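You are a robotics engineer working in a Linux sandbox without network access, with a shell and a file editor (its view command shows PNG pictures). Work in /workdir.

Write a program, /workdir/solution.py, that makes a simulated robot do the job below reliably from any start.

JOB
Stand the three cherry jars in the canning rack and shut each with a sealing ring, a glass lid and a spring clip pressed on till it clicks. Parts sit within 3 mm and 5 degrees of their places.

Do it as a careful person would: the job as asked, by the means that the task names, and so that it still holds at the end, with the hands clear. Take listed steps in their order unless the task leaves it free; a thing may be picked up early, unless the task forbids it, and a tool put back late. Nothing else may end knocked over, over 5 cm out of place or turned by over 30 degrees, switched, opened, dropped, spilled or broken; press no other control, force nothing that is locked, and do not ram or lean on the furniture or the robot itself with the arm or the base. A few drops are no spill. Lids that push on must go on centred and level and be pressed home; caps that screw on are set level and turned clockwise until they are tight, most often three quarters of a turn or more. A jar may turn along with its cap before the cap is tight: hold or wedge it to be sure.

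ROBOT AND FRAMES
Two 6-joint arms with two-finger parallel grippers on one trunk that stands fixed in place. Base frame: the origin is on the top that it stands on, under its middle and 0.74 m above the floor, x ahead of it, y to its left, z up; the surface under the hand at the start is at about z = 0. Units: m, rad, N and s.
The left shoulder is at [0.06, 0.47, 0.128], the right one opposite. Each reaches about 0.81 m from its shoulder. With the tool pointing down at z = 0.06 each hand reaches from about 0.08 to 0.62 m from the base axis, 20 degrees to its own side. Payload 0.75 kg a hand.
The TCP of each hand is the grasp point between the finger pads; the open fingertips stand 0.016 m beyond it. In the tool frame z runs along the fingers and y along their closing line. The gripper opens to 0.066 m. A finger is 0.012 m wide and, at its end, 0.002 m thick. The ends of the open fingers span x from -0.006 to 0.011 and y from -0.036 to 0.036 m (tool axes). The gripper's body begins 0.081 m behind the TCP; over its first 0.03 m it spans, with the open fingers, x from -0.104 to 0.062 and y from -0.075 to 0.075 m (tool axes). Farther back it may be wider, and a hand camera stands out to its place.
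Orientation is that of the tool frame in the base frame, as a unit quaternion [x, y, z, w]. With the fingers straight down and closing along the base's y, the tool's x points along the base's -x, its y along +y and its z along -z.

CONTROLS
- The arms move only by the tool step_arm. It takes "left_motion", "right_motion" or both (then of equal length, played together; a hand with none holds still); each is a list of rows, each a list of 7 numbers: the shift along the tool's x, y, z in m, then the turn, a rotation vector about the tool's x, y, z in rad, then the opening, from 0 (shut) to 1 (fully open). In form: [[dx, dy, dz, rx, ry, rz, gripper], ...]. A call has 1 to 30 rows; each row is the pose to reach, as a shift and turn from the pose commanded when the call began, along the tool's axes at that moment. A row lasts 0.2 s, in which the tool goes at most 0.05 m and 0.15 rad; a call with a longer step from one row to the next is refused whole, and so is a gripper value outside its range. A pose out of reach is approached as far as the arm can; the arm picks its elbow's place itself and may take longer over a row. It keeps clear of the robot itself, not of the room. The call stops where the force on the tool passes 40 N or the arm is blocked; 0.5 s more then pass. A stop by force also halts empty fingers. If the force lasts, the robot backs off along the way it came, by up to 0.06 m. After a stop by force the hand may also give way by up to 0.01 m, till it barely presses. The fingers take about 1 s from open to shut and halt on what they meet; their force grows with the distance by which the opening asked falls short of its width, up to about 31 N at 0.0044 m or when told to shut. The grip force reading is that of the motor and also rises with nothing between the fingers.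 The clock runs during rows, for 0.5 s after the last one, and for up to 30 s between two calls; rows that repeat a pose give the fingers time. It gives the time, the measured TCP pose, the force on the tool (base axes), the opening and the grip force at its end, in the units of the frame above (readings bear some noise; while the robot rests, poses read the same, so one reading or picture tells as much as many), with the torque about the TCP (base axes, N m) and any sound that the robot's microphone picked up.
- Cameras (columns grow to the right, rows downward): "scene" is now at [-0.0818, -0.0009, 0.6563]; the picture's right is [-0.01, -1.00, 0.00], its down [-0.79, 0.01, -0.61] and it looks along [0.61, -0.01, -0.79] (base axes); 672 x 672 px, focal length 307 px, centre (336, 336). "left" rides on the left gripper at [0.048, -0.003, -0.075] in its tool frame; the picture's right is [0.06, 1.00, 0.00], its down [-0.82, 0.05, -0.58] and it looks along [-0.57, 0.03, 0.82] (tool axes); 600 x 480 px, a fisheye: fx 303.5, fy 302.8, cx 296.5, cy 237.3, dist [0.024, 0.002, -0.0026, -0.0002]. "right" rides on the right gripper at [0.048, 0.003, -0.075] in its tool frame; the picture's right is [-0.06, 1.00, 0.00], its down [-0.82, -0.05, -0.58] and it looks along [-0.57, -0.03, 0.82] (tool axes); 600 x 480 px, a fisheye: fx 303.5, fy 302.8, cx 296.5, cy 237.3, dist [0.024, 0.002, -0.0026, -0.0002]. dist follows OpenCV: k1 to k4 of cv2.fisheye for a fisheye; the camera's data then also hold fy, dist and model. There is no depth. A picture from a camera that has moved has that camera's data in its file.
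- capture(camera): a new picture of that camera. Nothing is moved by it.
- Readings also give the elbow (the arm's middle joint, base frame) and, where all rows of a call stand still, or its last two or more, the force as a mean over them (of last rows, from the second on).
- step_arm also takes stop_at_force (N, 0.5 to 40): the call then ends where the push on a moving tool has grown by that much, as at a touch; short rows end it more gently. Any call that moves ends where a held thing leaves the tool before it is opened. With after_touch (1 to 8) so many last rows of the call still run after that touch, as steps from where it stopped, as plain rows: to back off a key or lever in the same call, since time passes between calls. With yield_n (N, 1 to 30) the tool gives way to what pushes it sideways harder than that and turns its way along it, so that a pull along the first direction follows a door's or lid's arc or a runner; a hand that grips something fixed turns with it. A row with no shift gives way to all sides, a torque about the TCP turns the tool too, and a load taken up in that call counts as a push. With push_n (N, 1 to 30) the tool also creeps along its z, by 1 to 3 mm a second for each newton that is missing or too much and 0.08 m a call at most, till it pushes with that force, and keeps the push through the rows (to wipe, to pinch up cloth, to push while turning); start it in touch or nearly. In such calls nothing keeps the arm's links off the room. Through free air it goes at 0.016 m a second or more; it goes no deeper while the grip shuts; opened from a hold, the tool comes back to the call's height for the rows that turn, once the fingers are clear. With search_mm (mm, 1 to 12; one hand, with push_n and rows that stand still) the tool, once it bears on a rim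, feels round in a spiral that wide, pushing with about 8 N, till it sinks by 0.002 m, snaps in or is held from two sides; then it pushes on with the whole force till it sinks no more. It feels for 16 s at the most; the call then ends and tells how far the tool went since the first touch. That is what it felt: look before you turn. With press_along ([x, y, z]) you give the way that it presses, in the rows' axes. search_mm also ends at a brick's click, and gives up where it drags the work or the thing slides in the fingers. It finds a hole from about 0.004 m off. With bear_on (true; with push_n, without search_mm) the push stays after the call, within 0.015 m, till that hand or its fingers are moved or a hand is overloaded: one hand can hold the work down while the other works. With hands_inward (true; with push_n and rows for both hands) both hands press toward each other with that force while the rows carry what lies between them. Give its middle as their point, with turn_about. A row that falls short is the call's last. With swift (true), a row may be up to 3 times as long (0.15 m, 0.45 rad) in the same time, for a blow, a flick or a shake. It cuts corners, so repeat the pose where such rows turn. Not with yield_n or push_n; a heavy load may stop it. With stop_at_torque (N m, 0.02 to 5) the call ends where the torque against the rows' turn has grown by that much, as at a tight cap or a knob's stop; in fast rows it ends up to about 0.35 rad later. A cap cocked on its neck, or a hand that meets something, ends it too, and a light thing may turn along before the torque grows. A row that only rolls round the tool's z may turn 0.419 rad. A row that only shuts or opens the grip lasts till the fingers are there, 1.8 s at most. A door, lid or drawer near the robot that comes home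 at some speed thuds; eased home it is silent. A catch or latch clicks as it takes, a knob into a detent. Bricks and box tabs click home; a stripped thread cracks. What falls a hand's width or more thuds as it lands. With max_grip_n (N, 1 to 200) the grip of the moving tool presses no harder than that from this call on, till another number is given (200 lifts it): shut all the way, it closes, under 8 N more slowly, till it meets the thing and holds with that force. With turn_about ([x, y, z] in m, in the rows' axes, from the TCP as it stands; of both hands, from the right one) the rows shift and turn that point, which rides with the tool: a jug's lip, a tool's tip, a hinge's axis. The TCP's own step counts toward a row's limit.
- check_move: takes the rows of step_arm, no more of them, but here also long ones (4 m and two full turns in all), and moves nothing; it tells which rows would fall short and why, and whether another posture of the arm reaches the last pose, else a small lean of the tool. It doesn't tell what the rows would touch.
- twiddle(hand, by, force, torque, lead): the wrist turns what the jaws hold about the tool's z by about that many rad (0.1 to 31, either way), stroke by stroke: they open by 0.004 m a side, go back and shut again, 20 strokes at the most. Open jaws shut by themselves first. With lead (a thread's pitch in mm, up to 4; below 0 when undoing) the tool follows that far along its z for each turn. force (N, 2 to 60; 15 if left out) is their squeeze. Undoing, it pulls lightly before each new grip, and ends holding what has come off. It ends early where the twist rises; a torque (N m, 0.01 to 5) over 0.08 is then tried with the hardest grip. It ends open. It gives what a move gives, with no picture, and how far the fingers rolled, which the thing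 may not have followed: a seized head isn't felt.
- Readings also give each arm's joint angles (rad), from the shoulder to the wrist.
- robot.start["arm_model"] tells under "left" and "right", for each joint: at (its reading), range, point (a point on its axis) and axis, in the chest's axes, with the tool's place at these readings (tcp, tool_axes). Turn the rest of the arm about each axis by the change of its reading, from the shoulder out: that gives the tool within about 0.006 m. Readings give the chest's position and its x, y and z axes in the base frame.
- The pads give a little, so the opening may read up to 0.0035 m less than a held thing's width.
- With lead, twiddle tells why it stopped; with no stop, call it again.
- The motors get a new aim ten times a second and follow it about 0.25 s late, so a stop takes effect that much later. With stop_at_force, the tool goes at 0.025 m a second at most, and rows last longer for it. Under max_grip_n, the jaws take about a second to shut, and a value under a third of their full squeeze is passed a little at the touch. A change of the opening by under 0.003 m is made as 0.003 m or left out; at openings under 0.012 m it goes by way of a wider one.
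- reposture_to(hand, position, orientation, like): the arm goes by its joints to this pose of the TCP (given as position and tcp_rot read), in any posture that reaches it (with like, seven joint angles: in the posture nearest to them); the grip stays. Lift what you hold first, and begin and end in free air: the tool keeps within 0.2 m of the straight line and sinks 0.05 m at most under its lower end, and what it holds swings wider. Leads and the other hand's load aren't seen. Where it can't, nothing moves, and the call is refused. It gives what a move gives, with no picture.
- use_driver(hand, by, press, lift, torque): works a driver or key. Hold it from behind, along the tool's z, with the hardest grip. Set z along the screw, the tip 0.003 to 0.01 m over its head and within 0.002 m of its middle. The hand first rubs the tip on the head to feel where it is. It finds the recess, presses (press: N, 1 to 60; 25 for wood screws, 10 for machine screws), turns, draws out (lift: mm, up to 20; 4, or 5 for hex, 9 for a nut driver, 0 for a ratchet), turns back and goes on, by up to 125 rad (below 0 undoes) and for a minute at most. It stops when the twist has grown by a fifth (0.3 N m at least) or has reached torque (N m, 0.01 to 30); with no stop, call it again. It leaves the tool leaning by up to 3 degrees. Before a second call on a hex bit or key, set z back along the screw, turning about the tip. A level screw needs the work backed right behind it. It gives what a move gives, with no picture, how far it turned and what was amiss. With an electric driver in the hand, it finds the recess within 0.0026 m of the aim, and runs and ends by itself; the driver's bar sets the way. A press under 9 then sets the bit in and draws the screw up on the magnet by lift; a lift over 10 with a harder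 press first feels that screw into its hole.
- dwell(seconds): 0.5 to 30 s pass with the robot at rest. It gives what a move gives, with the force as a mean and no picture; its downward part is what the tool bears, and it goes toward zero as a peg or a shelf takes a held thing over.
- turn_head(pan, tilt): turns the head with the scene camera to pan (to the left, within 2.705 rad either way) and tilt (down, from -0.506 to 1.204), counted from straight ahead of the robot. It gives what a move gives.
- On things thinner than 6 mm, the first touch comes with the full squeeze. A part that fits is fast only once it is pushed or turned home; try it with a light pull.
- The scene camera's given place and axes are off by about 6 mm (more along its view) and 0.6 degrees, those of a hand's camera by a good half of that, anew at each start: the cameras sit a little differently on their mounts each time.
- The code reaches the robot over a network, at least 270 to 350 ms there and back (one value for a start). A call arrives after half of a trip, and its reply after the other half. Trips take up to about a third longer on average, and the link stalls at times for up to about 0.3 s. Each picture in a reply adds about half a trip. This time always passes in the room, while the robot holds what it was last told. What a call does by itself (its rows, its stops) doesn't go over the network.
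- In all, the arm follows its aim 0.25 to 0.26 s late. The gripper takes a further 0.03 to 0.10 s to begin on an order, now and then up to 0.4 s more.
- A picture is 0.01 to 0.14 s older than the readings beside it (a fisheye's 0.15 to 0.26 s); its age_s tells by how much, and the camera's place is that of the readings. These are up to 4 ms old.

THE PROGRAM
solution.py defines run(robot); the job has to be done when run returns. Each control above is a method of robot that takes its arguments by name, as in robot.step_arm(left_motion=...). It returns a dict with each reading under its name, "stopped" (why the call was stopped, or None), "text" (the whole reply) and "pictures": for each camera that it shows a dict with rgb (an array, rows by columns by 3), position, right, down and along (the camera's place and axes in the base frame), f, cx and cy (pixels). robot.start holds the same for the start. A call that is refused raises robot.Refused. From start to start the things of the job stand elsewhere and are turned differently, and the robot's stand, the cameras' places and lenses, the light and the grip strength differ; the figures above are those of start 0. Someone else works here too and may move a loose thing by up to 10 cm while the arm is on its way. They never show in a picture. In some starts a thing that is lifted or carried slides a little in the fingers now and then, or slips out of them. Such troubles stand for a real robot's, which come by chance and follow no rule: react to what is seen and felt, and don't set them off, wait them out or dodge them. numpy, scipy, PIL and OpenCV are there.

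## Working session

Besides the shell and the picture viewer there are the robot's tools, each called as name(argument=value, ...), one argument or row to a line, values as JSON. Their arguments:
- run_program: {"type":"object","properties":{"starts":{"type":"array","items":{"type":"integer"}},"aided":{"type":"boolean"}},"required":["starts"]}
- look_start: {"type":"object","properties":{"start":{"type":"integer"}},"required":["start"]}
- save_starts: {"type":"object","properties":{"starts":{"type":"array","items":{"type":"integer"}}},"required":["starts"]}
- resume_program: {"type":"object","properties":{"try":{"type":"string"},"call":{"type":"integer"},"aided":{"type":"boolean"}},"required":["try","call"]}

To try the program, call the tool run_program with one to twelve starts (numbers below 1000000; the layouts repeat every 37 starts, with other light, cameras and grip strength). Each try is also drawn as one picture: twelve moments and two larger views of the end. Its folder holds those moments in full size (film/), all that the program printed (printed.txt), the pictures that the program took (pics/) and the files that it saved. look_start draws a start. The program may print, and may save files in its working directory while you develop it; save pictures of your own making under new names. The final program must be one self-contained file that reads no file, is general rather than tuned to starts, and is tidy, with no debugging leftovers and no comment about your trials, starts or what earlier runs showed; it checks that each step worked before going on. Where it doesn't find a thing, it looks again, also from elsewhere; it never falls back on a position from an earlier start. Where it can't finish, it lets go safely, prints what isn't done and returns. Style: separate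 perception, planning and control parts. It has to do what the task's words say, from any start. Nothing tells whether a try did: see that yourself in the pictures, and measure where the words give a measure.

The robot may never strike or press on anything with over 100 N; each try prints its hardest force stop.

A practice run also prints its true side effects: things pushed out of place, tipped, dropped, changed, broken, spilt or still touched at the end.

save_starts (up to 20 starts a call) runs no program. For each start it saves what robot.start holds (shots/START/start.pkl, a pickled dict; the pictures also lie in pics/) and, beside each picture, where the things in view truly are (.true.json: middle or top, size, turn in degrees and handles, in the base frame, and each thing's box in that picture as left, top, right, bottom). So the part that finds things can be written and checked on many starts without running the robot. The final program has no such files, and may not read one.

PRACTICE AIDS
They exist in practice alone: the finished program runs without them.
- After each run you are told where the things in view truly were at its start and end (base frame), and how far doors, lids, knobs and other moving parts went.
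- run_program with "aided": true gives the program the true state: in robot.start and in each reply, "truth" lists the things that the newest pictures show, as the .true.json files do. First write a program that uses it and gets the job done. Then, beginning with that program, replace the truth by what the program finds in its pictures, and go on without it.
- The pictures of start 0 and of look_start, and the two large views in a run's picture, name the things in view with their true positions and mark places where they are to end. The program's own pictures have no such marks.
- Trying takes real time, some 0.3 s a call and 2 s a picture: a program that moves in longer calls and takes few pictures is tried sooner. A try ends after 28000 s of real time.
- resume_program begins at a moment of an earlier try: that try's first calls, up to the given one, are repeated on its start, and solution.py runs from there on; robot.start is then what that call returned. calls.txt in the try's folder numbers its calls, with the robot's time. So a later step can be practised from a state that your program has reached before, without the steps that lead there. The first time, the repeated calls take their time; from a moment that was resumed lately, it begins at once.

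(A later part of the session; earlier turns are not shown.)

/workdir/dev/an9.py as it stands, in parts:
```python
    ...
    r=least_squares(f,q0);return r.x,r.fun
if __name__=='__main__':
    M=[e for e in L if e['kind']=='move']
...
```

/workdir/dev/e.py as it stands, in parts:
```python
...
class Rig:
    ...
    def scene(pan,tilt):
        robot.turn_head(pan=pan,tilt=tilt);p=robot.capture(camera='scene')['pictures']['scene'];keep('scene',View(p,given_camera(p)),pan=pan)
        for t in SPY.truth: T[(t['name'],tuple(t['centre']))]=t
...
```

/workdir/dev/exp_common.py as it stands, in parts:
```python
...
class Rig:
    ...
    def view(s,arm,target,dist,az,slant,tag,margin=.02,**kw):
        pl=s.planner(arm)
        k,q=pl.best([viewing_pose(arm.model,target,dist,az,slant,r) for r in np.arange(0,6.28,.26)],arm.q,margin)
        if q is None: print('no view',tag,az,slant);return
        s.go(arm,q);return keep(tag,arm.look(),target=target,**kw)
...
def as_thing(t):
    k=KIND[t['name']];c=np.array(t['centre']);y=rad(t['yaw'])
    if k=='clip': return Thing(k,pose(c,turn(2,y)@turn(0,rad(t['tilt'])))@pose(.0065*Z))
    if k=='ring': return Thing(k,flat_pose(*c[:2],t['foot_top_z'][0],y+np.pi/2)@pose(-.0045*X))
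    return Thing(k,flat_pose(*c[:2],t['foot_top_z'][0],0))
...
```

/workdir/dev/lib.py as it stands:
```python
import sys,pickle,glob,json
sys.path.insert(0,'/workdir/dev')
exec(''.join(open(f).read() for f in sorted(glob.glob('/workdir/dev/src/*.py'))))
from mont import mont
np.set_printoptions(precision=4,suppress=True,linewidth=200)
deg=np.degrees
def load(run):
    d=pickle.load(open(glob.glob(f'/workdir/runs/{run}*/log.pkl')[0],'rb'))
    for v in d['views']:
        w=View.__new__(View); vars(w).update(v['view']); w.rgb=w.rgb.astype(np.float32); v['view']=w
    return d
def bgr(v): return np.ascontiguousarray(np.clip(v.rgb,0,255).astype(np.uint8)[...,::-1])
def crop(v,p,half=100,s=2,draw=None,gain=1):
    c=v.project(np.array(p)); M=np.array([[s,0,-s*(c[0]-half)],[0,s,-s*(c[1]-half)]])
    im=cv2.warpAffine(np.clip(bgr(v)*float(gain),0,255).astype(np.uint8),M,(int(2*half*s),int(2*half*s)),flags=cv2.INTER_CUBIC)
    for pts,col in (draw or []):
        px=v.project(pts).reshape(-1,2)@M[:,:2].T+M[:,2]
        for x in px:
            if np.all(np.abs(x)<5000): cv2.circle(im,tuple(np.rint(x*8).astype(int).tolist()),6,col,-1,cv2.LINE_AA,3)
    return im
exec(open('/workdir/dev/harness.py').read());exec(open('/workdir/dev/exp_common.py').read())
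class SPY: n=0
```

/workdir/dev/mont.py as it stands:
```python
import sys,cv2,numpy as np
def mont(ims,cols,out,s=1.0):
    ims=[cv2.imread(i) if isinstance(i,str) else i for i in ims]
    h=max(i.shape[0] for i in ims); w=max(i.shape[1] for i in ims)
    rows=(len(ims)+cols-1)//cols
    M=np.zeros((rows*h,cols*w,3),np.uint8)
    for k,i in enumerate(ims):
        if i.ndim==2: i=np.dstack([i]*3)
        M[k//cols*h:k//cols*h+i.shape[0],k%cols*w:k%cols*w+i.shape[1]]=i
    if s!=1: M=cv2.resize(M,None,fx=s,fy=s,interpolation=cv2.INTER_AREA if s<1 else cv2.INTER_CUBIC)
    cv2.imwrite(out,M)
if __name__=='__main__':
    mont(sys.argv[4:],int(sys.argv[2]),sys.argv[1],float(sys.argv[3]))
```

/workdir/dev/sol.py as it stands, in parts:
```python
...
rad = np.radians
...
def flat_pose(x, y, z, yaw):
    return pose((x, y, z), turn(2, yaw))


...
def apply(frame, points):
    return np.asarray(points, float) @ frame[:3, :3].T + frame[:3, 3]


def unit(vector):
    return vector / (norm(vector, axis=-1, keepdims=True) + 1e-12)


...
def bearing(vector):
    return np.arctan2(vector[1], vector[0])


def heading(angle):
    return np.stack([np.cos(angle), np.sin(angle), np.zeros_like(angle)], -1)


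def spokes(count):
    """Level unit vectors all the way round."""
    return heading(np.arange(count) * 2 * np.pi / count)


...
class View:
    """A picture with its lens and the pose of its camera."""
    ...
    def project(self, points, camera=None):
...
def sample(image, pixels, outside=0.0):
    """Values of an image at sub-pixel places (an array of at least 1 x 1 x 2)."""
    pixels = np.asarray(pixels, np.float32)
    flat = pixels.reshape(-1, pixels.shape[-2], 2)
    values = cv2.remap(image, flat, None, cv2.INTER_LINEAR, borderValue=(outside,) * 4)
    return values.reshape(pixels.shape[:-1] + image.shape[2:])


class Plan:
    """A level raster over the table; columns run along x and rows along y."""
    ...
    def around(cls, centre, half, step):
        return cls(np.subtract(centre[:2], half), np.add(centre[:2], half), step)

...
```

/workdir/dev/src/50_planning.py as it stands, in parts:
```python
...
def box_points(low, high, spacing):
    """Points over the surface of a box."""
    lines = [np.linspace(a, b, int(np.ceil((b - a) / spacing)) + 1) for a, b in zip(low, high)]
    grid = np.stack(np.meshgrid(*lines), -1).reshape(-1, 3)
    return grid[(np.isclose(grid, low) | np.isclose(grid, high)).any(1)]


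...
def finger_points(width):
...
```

```bash
cd /workdir/dev
cat >> lib.py <<'E'
DATA=sorted(glob.glob('/workdir/runs/02[45]_start*'),key=lambda p:int(p.split('start')[1]))
def data(p):
    d=load(p.split('/')[-1]+'/../'+p.split('/')[-1]) if 0 else pickle.load(open(p+'/log.pkl','rb'))
    for v in d['views']:
        w=View.__new__(View); vars(w).update(v['view']); w.rgb=w.rgb.astype(np.float32); v['view']=w
    d.update(pickle.load(open(p+'/world.pkl','rb')));d['start']=int(p.split('start')[1]);return d
E
cat > a.py <<'E'
from lib import *
out={k:[] for k in('clip','lid','jar','ring')}
for p in DATA:
    d=data(p)
    for k in out:
        V=[v for v in d['views'] if v['tag']==k]
        if k in('clip','lid'):
            V=sorted(V,key=lambda v:-v['thing']['foot_top_z'][1])[:2]
        out[k]+=[crop(v['view'],v['target'],90,200/180) for v in V[:2]]
for k in out: mont(out[k][:24],6,f'v/{k}.png')
E
python3 a.py
```

```text
(no output)
```

View /workdir/dev/v/clip.png

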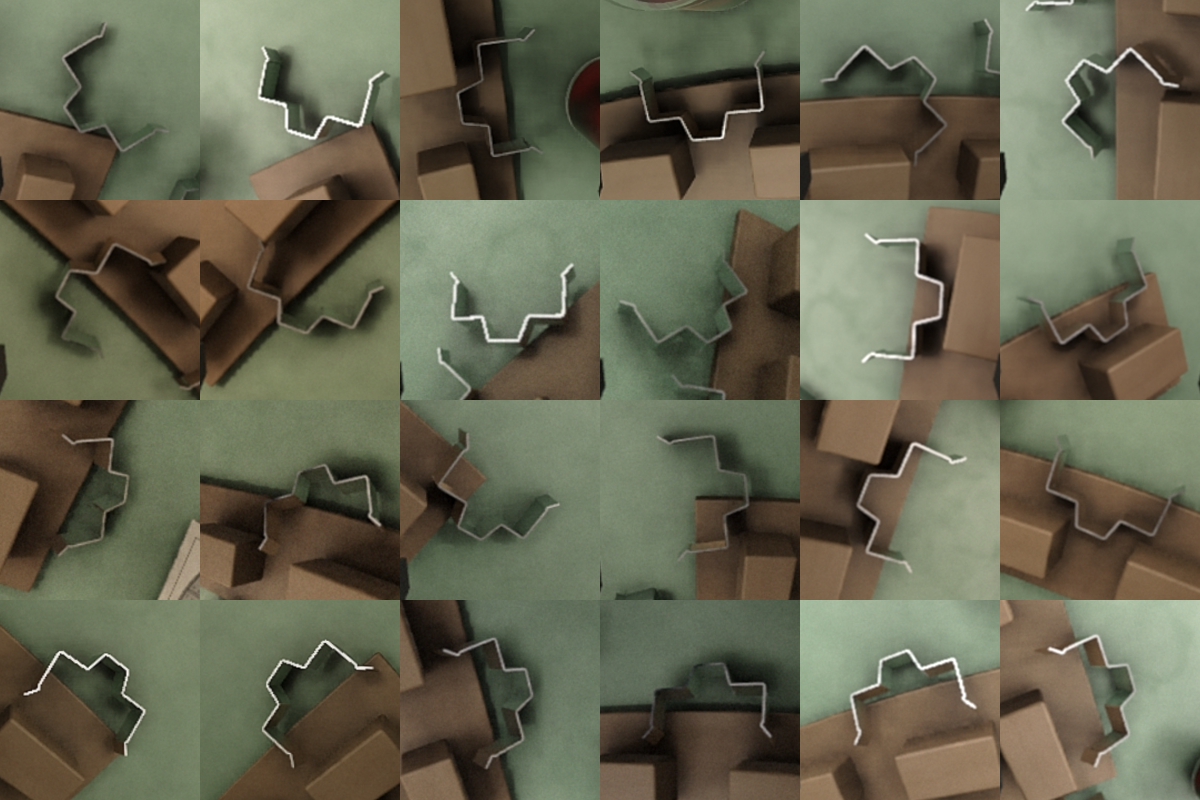

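View /workdir/dev/v/lid.png

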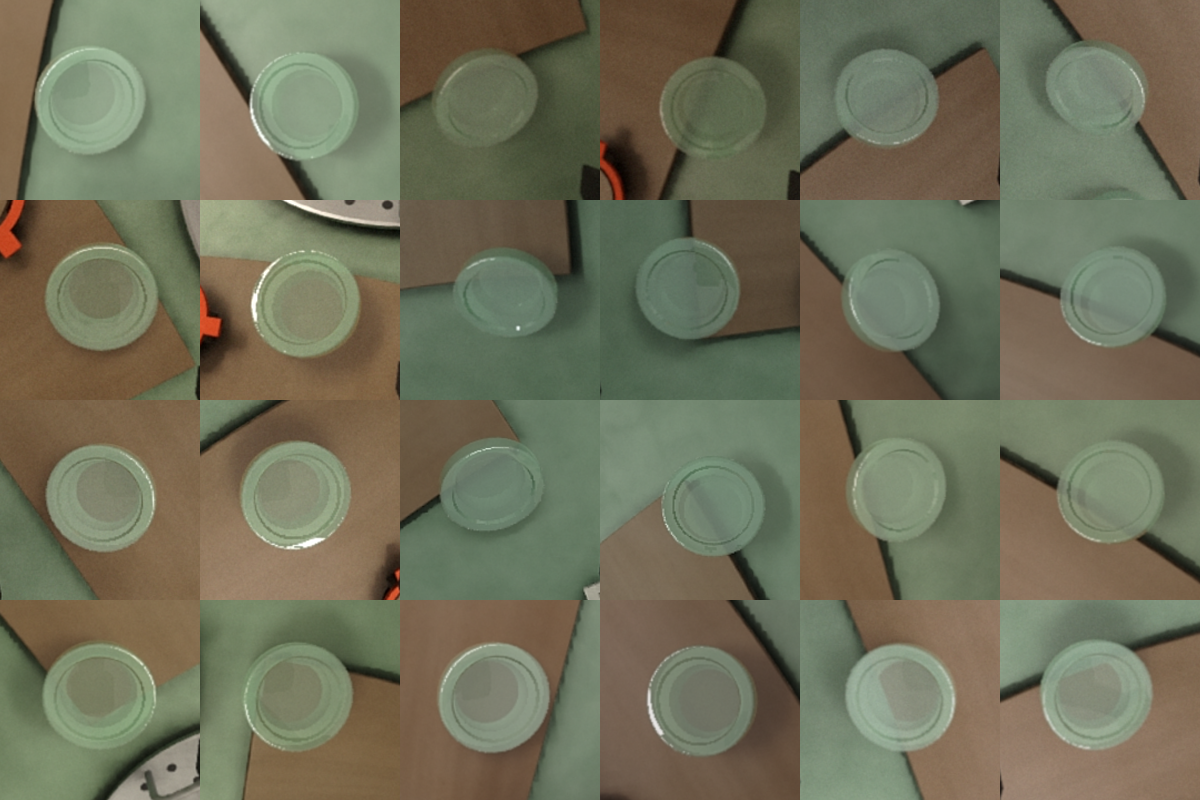

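```bash
cd /workdir/dev && cat > a.py <<'E'
from lib import *
a=cv2.imread('v/jar.png');b=cv2.imread('v/ring.png');cv2.imwrite('v/a.png',np.r_[a[:400],b[:400]])
d=data(DATA[1]);V=[v for v in d['views'] if v['tag']=='survey']
mont([bgr(V[k]['view']) for k in (1,2,7,9)],2,'v/b.png')
E
python3 a.py
```

```text
(no output)
```

View /workdir/dev/v/a.png

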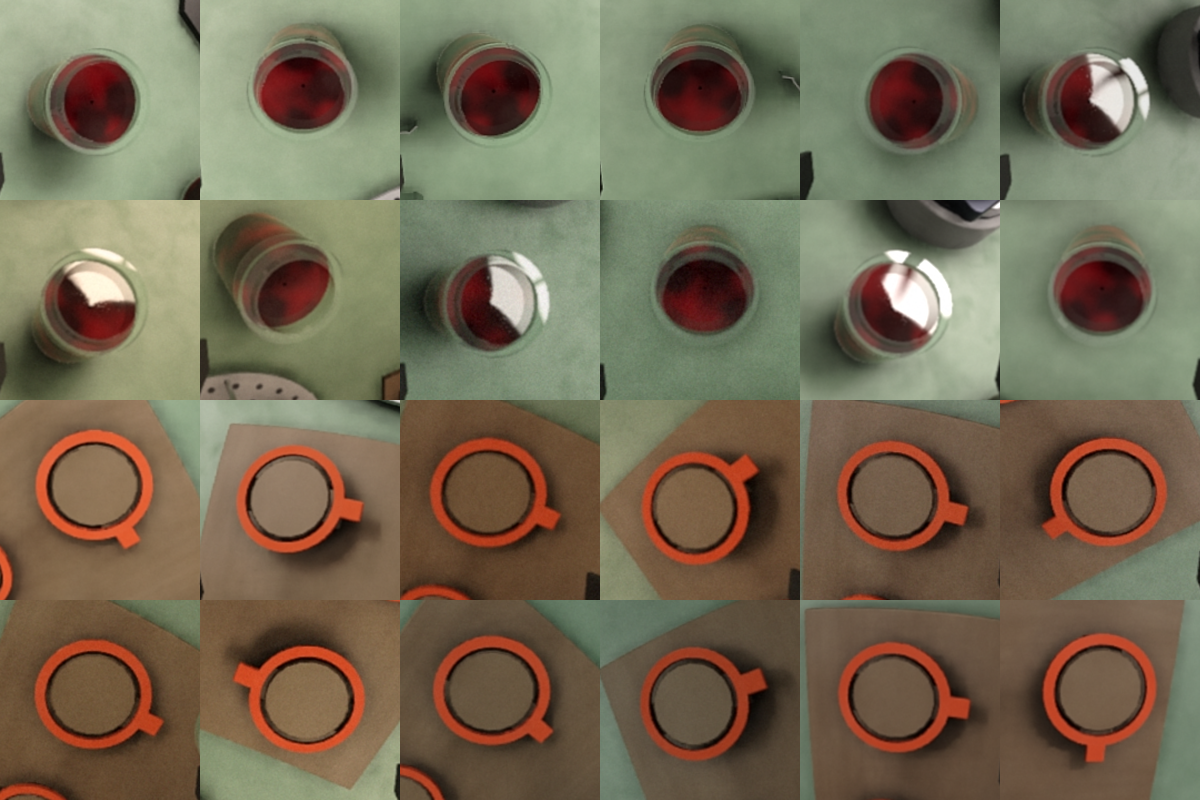

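View /workdir/dev/v/b.png

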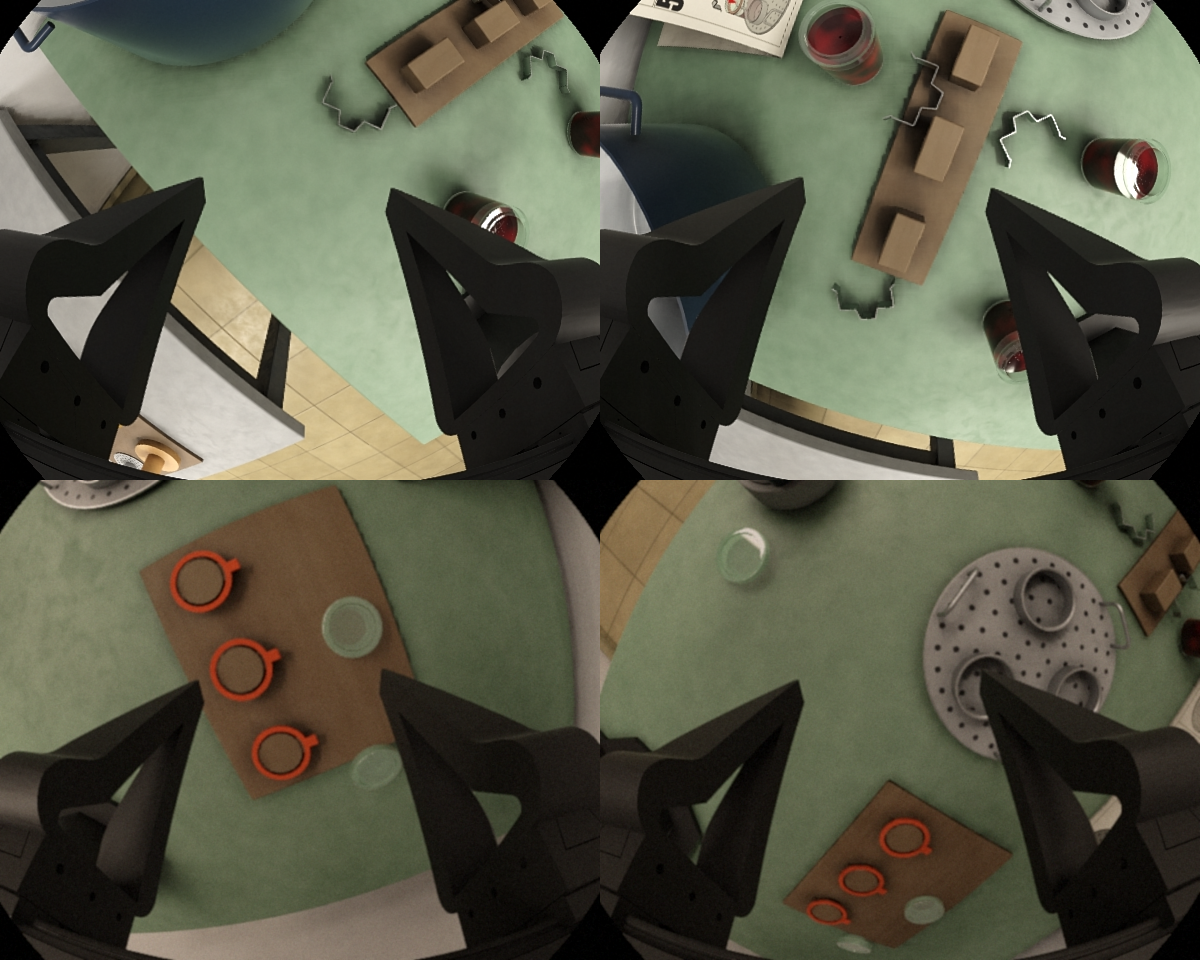

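```bash
cd /workdir/dev && cat > a.py <<'E'
from lib import *
R={}
ims=[]
for p in DATA:
    d=data(p);T={t['name']:t for t in d['truth']}
    F=lambda n:flat_pose(*T[n]['centre'][:2],0,rad(T[n]['yaw']))
    g=Plan.around((0,0),1,.2).xy.reshape(-1,2)
    pts={'table':np.c_[np.array([.2,0])+g*[.15,.5],0*g[:,0]],'rboard':apply(F('ring board'),np.c_[g*[.12,.09],0*g[:,0]+.008]),'cboard':apply(F('clip board'),np.c_[g*[.12,.03],0*g[:,0]+.008]),'rack':apply(d['rack'],np.c_[g*.07,0*g[:,0]+.01])}
    if 'leaflet' in T: pts['leaf']=apply(F('leaflet'),np.c_[g[:,0]*.18,g[:,1]*.03,.13+g[:,1]*.05])
    if 'canning pot' in T: pts['pot']=np.array(T['canning pot']['centre'])+np.c_[-.122+0*g[:,0],g[:,0]*.02,g[:,1]*.05]
    t=T['sealing ring'];pts['ring']=apply(as_thing(t).frame,.026*spokes(24)+.003*Z)
    pts['jar']=np.array(T['open cherry jar']['centre'])+np.c_[g*.015,0*g[:,0]+.02]
    for v in d['views']:
        if v['tag'] not in('scene','survey'): continue
        w=v['view']
        for k,P in pts.items():
            px=w.project(P)
            if not((px>20).all() and (px[:,0]<w.rgb.shape[1]-20).all() and (px[:,1]<(650 if v['tag']=='scene' else 190)).all()): continue
            c=np.median(np.log(sample(w.rgb,px[None])[0]+8),0)
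            R.setdefault((k,v['tag']),[]).append((c[0]-c[1],c[2]-c[1],c[1]))
    v=d['views'][2]['view'];im=bgr(v)
    if 'leaflet' in T:
        for x in v.project(apply(F('leaflet'),box_points((-.21,-.0965,0),(.21,.0965,.265),.5))): cv2.circle(im,tuple(np.rint(x).astype(int).tolist()),2,(255,0,255),-1)
    ims.append(im[80:560])
for k in sorted(R):
    a=np.array(R[k]);print(k,len(a),*[np.percentile(a[:,j],[0,10,50,90,100]).round(2) for j in range(3)])
mont([ims[k] for k in (0,4,6,11)],2,'v/a.png')
E
python3 a.py
```

```text
('cboard', 'scene') 34 [0.15 0.19 0.23 0.26 0.29] [-0.36 -0.34 -0.29 -0.26 -0.25] [4.04 4.07 4.19 4.29 4.31]
('jar', 'scene') 33 [0.12 0.16 0.25 0.69 0.93] [-0.23 -0.2  -0.12 -0.02  0.04] [3.1  3.23 4.01 4.2  4.23]
('jar', 'survey') 14 [0.03 0.09 0.86 1.   1.03] [-0.21 -0.12 -0.04  0.    0.03] [2.8  3.19 3.34 5.03 5.31]
('leaf', 'scene') 38 [-0.01  0.02  0.05  0.08  0.09] [-0.17 -0.14 -0.11 -0.08 -0.07] [4.96 4.98 5.11 5.26 5.3 ]
('pot', 'scene') 27 [-0.29 -0.28 -0.24 -0.21 -0.19] [0.06 0.11 0.16 0.22 0.23] [3.54 3.58 3.67 3.79 3.86]
('pot', 'survey') 4 [-0.22 -0.22 -0.21 -0.19 -0.19] [-0.13 -0.1  -0.03  0.02  0.04] [4.14 4.14 4.2  4.59 4.74]
('rack', 'scene') 39 [-0.03 -0.    0.03  0.06  0.07] [-0.09 -0.09 -0.04 -0.01 -0.01] [4.63 4.67 4.77 4.85 4.91]
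('rack', 'survey') 1 [0.04 0.04 0.04 0.04 0.04] [-0.04 -0.04 -0.04 -0.04 -0.04] [5.03 5.03 5.03 5.03 5.03]
('rboard', 'scene') 35 [0.17 0.22 0.26 0.3  0.31] [-0.36 -0.35 -0.29 -0.28 -0.27] [4.23 4.26 4.32 4.46 4.48]
('ring', 'scene') 35 [0.28 0.37 0.47 0.72 0.8 ] [-0.44 -0.43 -0.35 -0.29 -0.26] [3.9  4.   4.13 4.28 4.35]
('ring', 'survey') 16 [0.32 0.38 0.82 0.89 0.92] [-0.54 -0.52 -0.44 -0.4  -0.37] [4.12 4.14 4.36 4.64 4.72]
('table', 'scene') 27 [-0.17 -0.15 -0.11 -0.05 -0.04] [-0.31 -0.27 -0.21 -0.18 -0.17] [4.54 4.65 4.78 4.84 4.93]
```

View /workdir/dev/v/a.png

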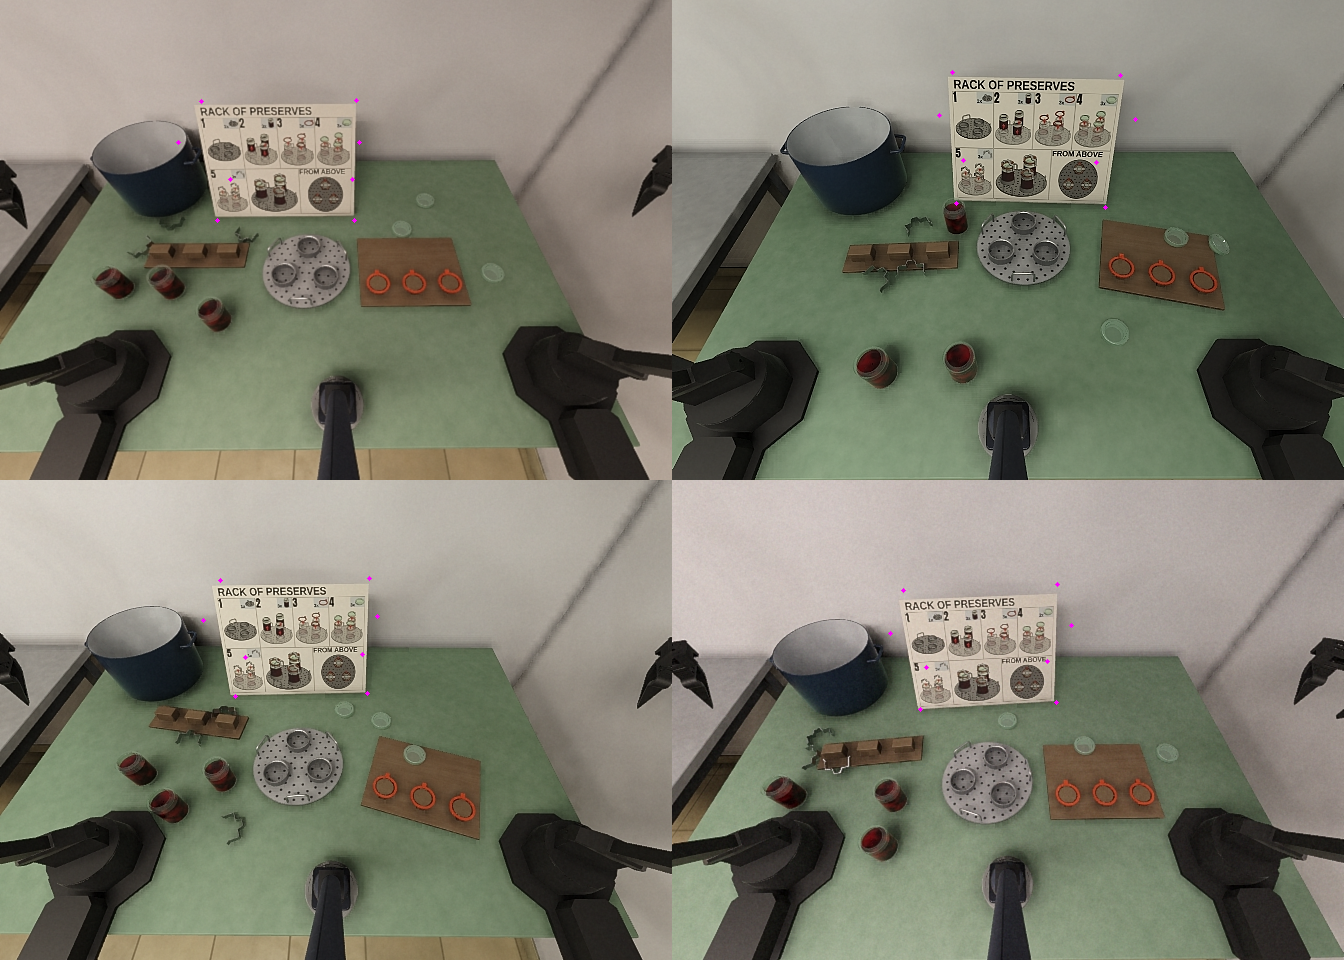

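```bash
cd /workdir/dev
cat > p0.py <<'E'
from lib import *
def levelled(cosine, sine):
    strength = np.hypot(cosine, sine)
    floor = 8 * np.median(strength[strength > 0]) + 1e-9
    return np.dstack([cosine, sine]) / (cv2.dilate(strength, np.ones((3, 3), np.uint8)) + floor)[..., None]
def edge_field(image):
    smooth = cv2.GaussianBlur(image, (0, 0), 0.8)
    dx, dy = cv2.Sobel(smooth, -1, 1, 0), cv2.Sobel(smooth, -1, 0, 1)
    return levelled((dx * dx - dy * dy).sum(2), 2 * (dx * dy).sum(2))
def response(view,F,P,T):
    px=view.project(P);t=unit(view.project(P+1e-4*T)-px)
    f=sample(F,px);return f[...,0]*(t[...,1]**2-t[...,0]**2)-2*f[...,1]*t[...,0]*t[...,1]
if __name__=='__main__':
  out=[]
  for kind,zs in(('lid',np.arange(-2,25,.5)),('jar',np.arange(50,92,.75))):
    rs=np.arange(12,33,.4);acc=np.zeros((3,len(zs),len(rs)));n=0
    for p in DATA:
        for v in data(p)['views']:
            if v['tag']!=kind or v['thing']['tilt']: continue
            w=v['view'];c=as_thing(v['thing']).position;F=edge_field(w.rgb);a0=bearing(w.eye-c)
            for k,A in enumerate((np.linspace(-.9,.9,13),np.r_[np.linspace(1.1,2,7),-np.linspace(1.1,2,7)],np.pi+np.linspace(-.9,.9,13))):
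                P=c+rs[None,:,None,None]*1e-3*heading(a0+A)+zs[:,None,None,None]*1e-3*Z
                acc[k]+=response(w,F,P,heading(a0+A+np.pi/2)).mean(-1)
            n+=1
    acc/=n;row=[]
    for a in list(acc)+[acc.mean(0)]:
        im=cv2.resize(cv2.applyColorMap(np.clip(a[::-1]*400,0,255).astype(np.uint8),cv2.COLORMAP_TURBO),(318,330),interpolation=cv2.INTER_NEAREST)
        for r in range(14,33,2): cv2.putText(im,str(r),(int((r-12+.2)/.4*6)-7,325),0,.35,(255,255,255))
        for z in range(int(zs[0])+2,int(zs[-1]),4): cv2.putText(im,str(z),(0,int(330-(z-zs[0]+.25)/(zs[1]-zs[0])*330/len(zs))+3),0,.35,(255,255,255))
        row.append(im)
    out.append(np.hstack(row))
    m=acc.mean(0);pk=np.argwhere((m==ndimage.maximum_filter(m,5))&(m>.15));print(kind,[(round(rs[j],1),zs[i],acc[:,i,j].round(2)) for i,j in pk])
  cv2.imwrite('v/a.png',np.vstack(out))
E
python3 p0.py
```

```text
lid [(np.float64(24.0), np.float64(-2.0), array([0.35, 0.2 , 0.22])), (np.float64(17.6), np.float64(-1.5), array([0.25, 0.19, 0.23])), (np.float64(27.2), np.float64(4.5), array([0.35, 0.22, 0.31])), (np.float64(25.6), np.float64(7.0), array([0.38, 0.21, 0.31])), (np.float64(27.6), np.float64(8.0), array([0.36, 0.29, 0.3 ])), (np.float64(19.6), np.float64(8.5), array([0.27, 0.27, 0.26])), (np.float64(21.6), np.float64(16.0), array([0.29, 0.33, 0.32])), (np.float64(27.6), np.float64(17.5), array([0.41, 0.39, 0.38])), (np.float64(22.0), np.float64(19.0), array([0.29, 0.38, 0.32])), (np.float64(23.2), np.float64(24.5), array([0.27, 0.22, 0.26]))]
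jar [(np.float64(21.6), np.float64(52.25), array([ 0.42,  0.11, -0.04])), (np.float64(32.8), np.float64(52.25), array([0.2 , 0.15, 0.55])), (np.float64(24.4), np.float64(56.0), array([0.43, 0.2 , 0.14])), (np.float64(22.8), np.float64(59.75), array([0.46, 0.13, 0.16])), (np.float64(20.4), np.float64(65.75), array([0.28, 0.19, 0.16])), (np.float64(26.4), np.float64(66.5), array([0.43, 0.48, 0.55])), (np.float64(24.8), np.float64(70.25), array([0.5 , 0.42, 0.53])), (np.float64(18.0), np.float64(72.5), array([0.4 , 0.05, 0.15])), (np.float64(25.2), np.float64(73.25), array([0.5 , 0.46, 0.53])), (np.float64(28.0), np.float64(77.75), array([0.43, 0.33, 0.15])), (np.float64(22.8), np.float64(78.5), array([0.28, 0.34, 0.56])), (np.float64(26.4), np.float64(80.0), array([0.49, 0.39, 0.15])), (np.float64(26.8), np.float64(83.75), array([0.48, 0.36, 0.22])), (np.float64(20.4), np.float64(84.5), array([0.45, 0.41, 0.55])), (np.float64(24.8), np.float64(88.25), array([0.26, 0.34, 0.22]))]
```

View /workdir/dev/v/a.png

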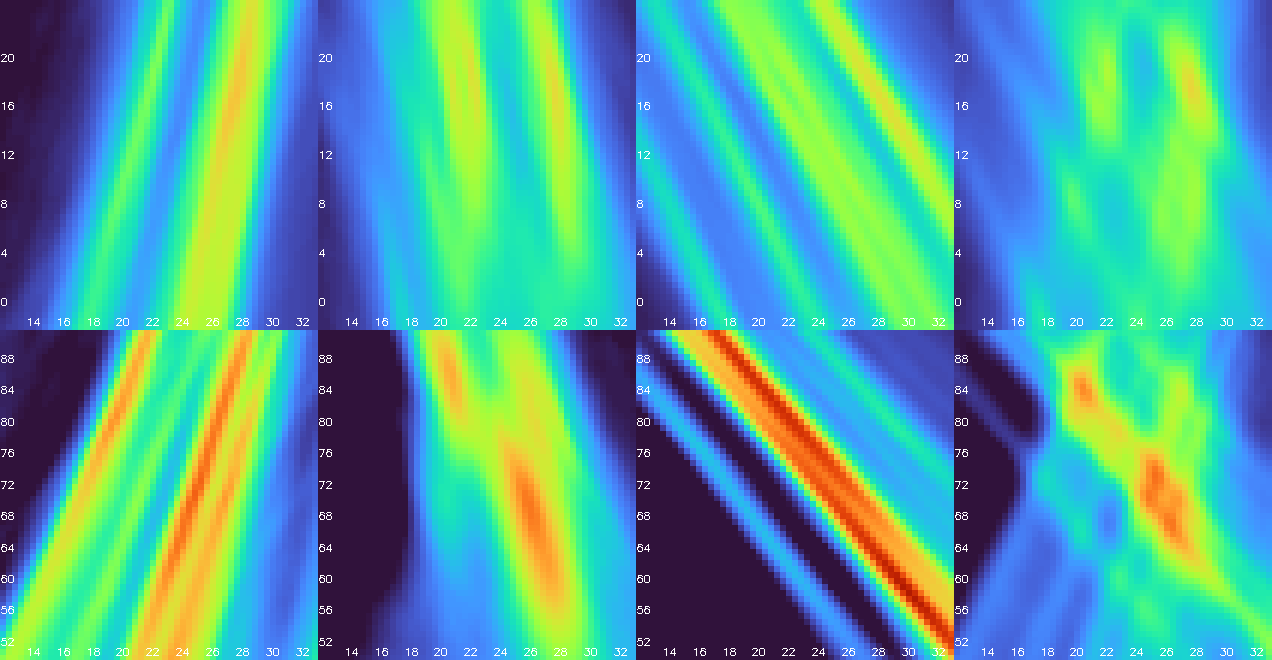

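```bash
cd /workdir/dev && cat > a.py <<'E'
from lib import *
for r in('010','016','019','020','023'): print(r,[v['tag'] for v in load(r)['views']])
def hull(w):
    im=bgr(w)
    if hasattr(w,'tool'):
        P=finger_points(w.width)
        for s in(-1,1):
            h=cv2.convexHull(np.rint(w.project(apply(w.tool,P[P[:,1]*s>=0]))).astype(np.int32));cv2.polylines(im,[h],True,(0,255,255),1)
    return cv2.resize(im,None,fx=.7,fy=.7,interpolation=cv2.INTER_AREA)
V=[v for v in load('010')['views'] if v['tag'] in('held','on','over')]+[v for v in load('016')['views'] if v['tag'] in('held','on','over','rel')]+load('023')['views'][1:2]+[v for v in load('020')['views'] if v['tag'] in('on',)]
print([v['tag'] for v in V])
mont([hull(v['view']) for v in V][-9:],3,'v/a.png')
E
python3 a.py
```

```text
010 ['jar0', 'jar1', 'ring0', 'ring1', 'ring1', 'ring1']
016 ['watch', 'grip', 'held', 'on', 'w1', 'rel', 'w3', 'grip', 'held', 'on', 'w1', 'rel', 'w3', 'watch']
019 ['watch', 'grip', 'held', 'grip', 'held']
020 ['watch', 'grip', 'held', 'grip', 'held', 'on', 'w1', 'w', 'w', 'w', 'rel', 'w3']
023 ['held', 'held', 'held', 'held', 'held', 'held', 'held']
['held', 'on', 'rel', 'held', 'on', 'rel', 'held', 'on']
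```

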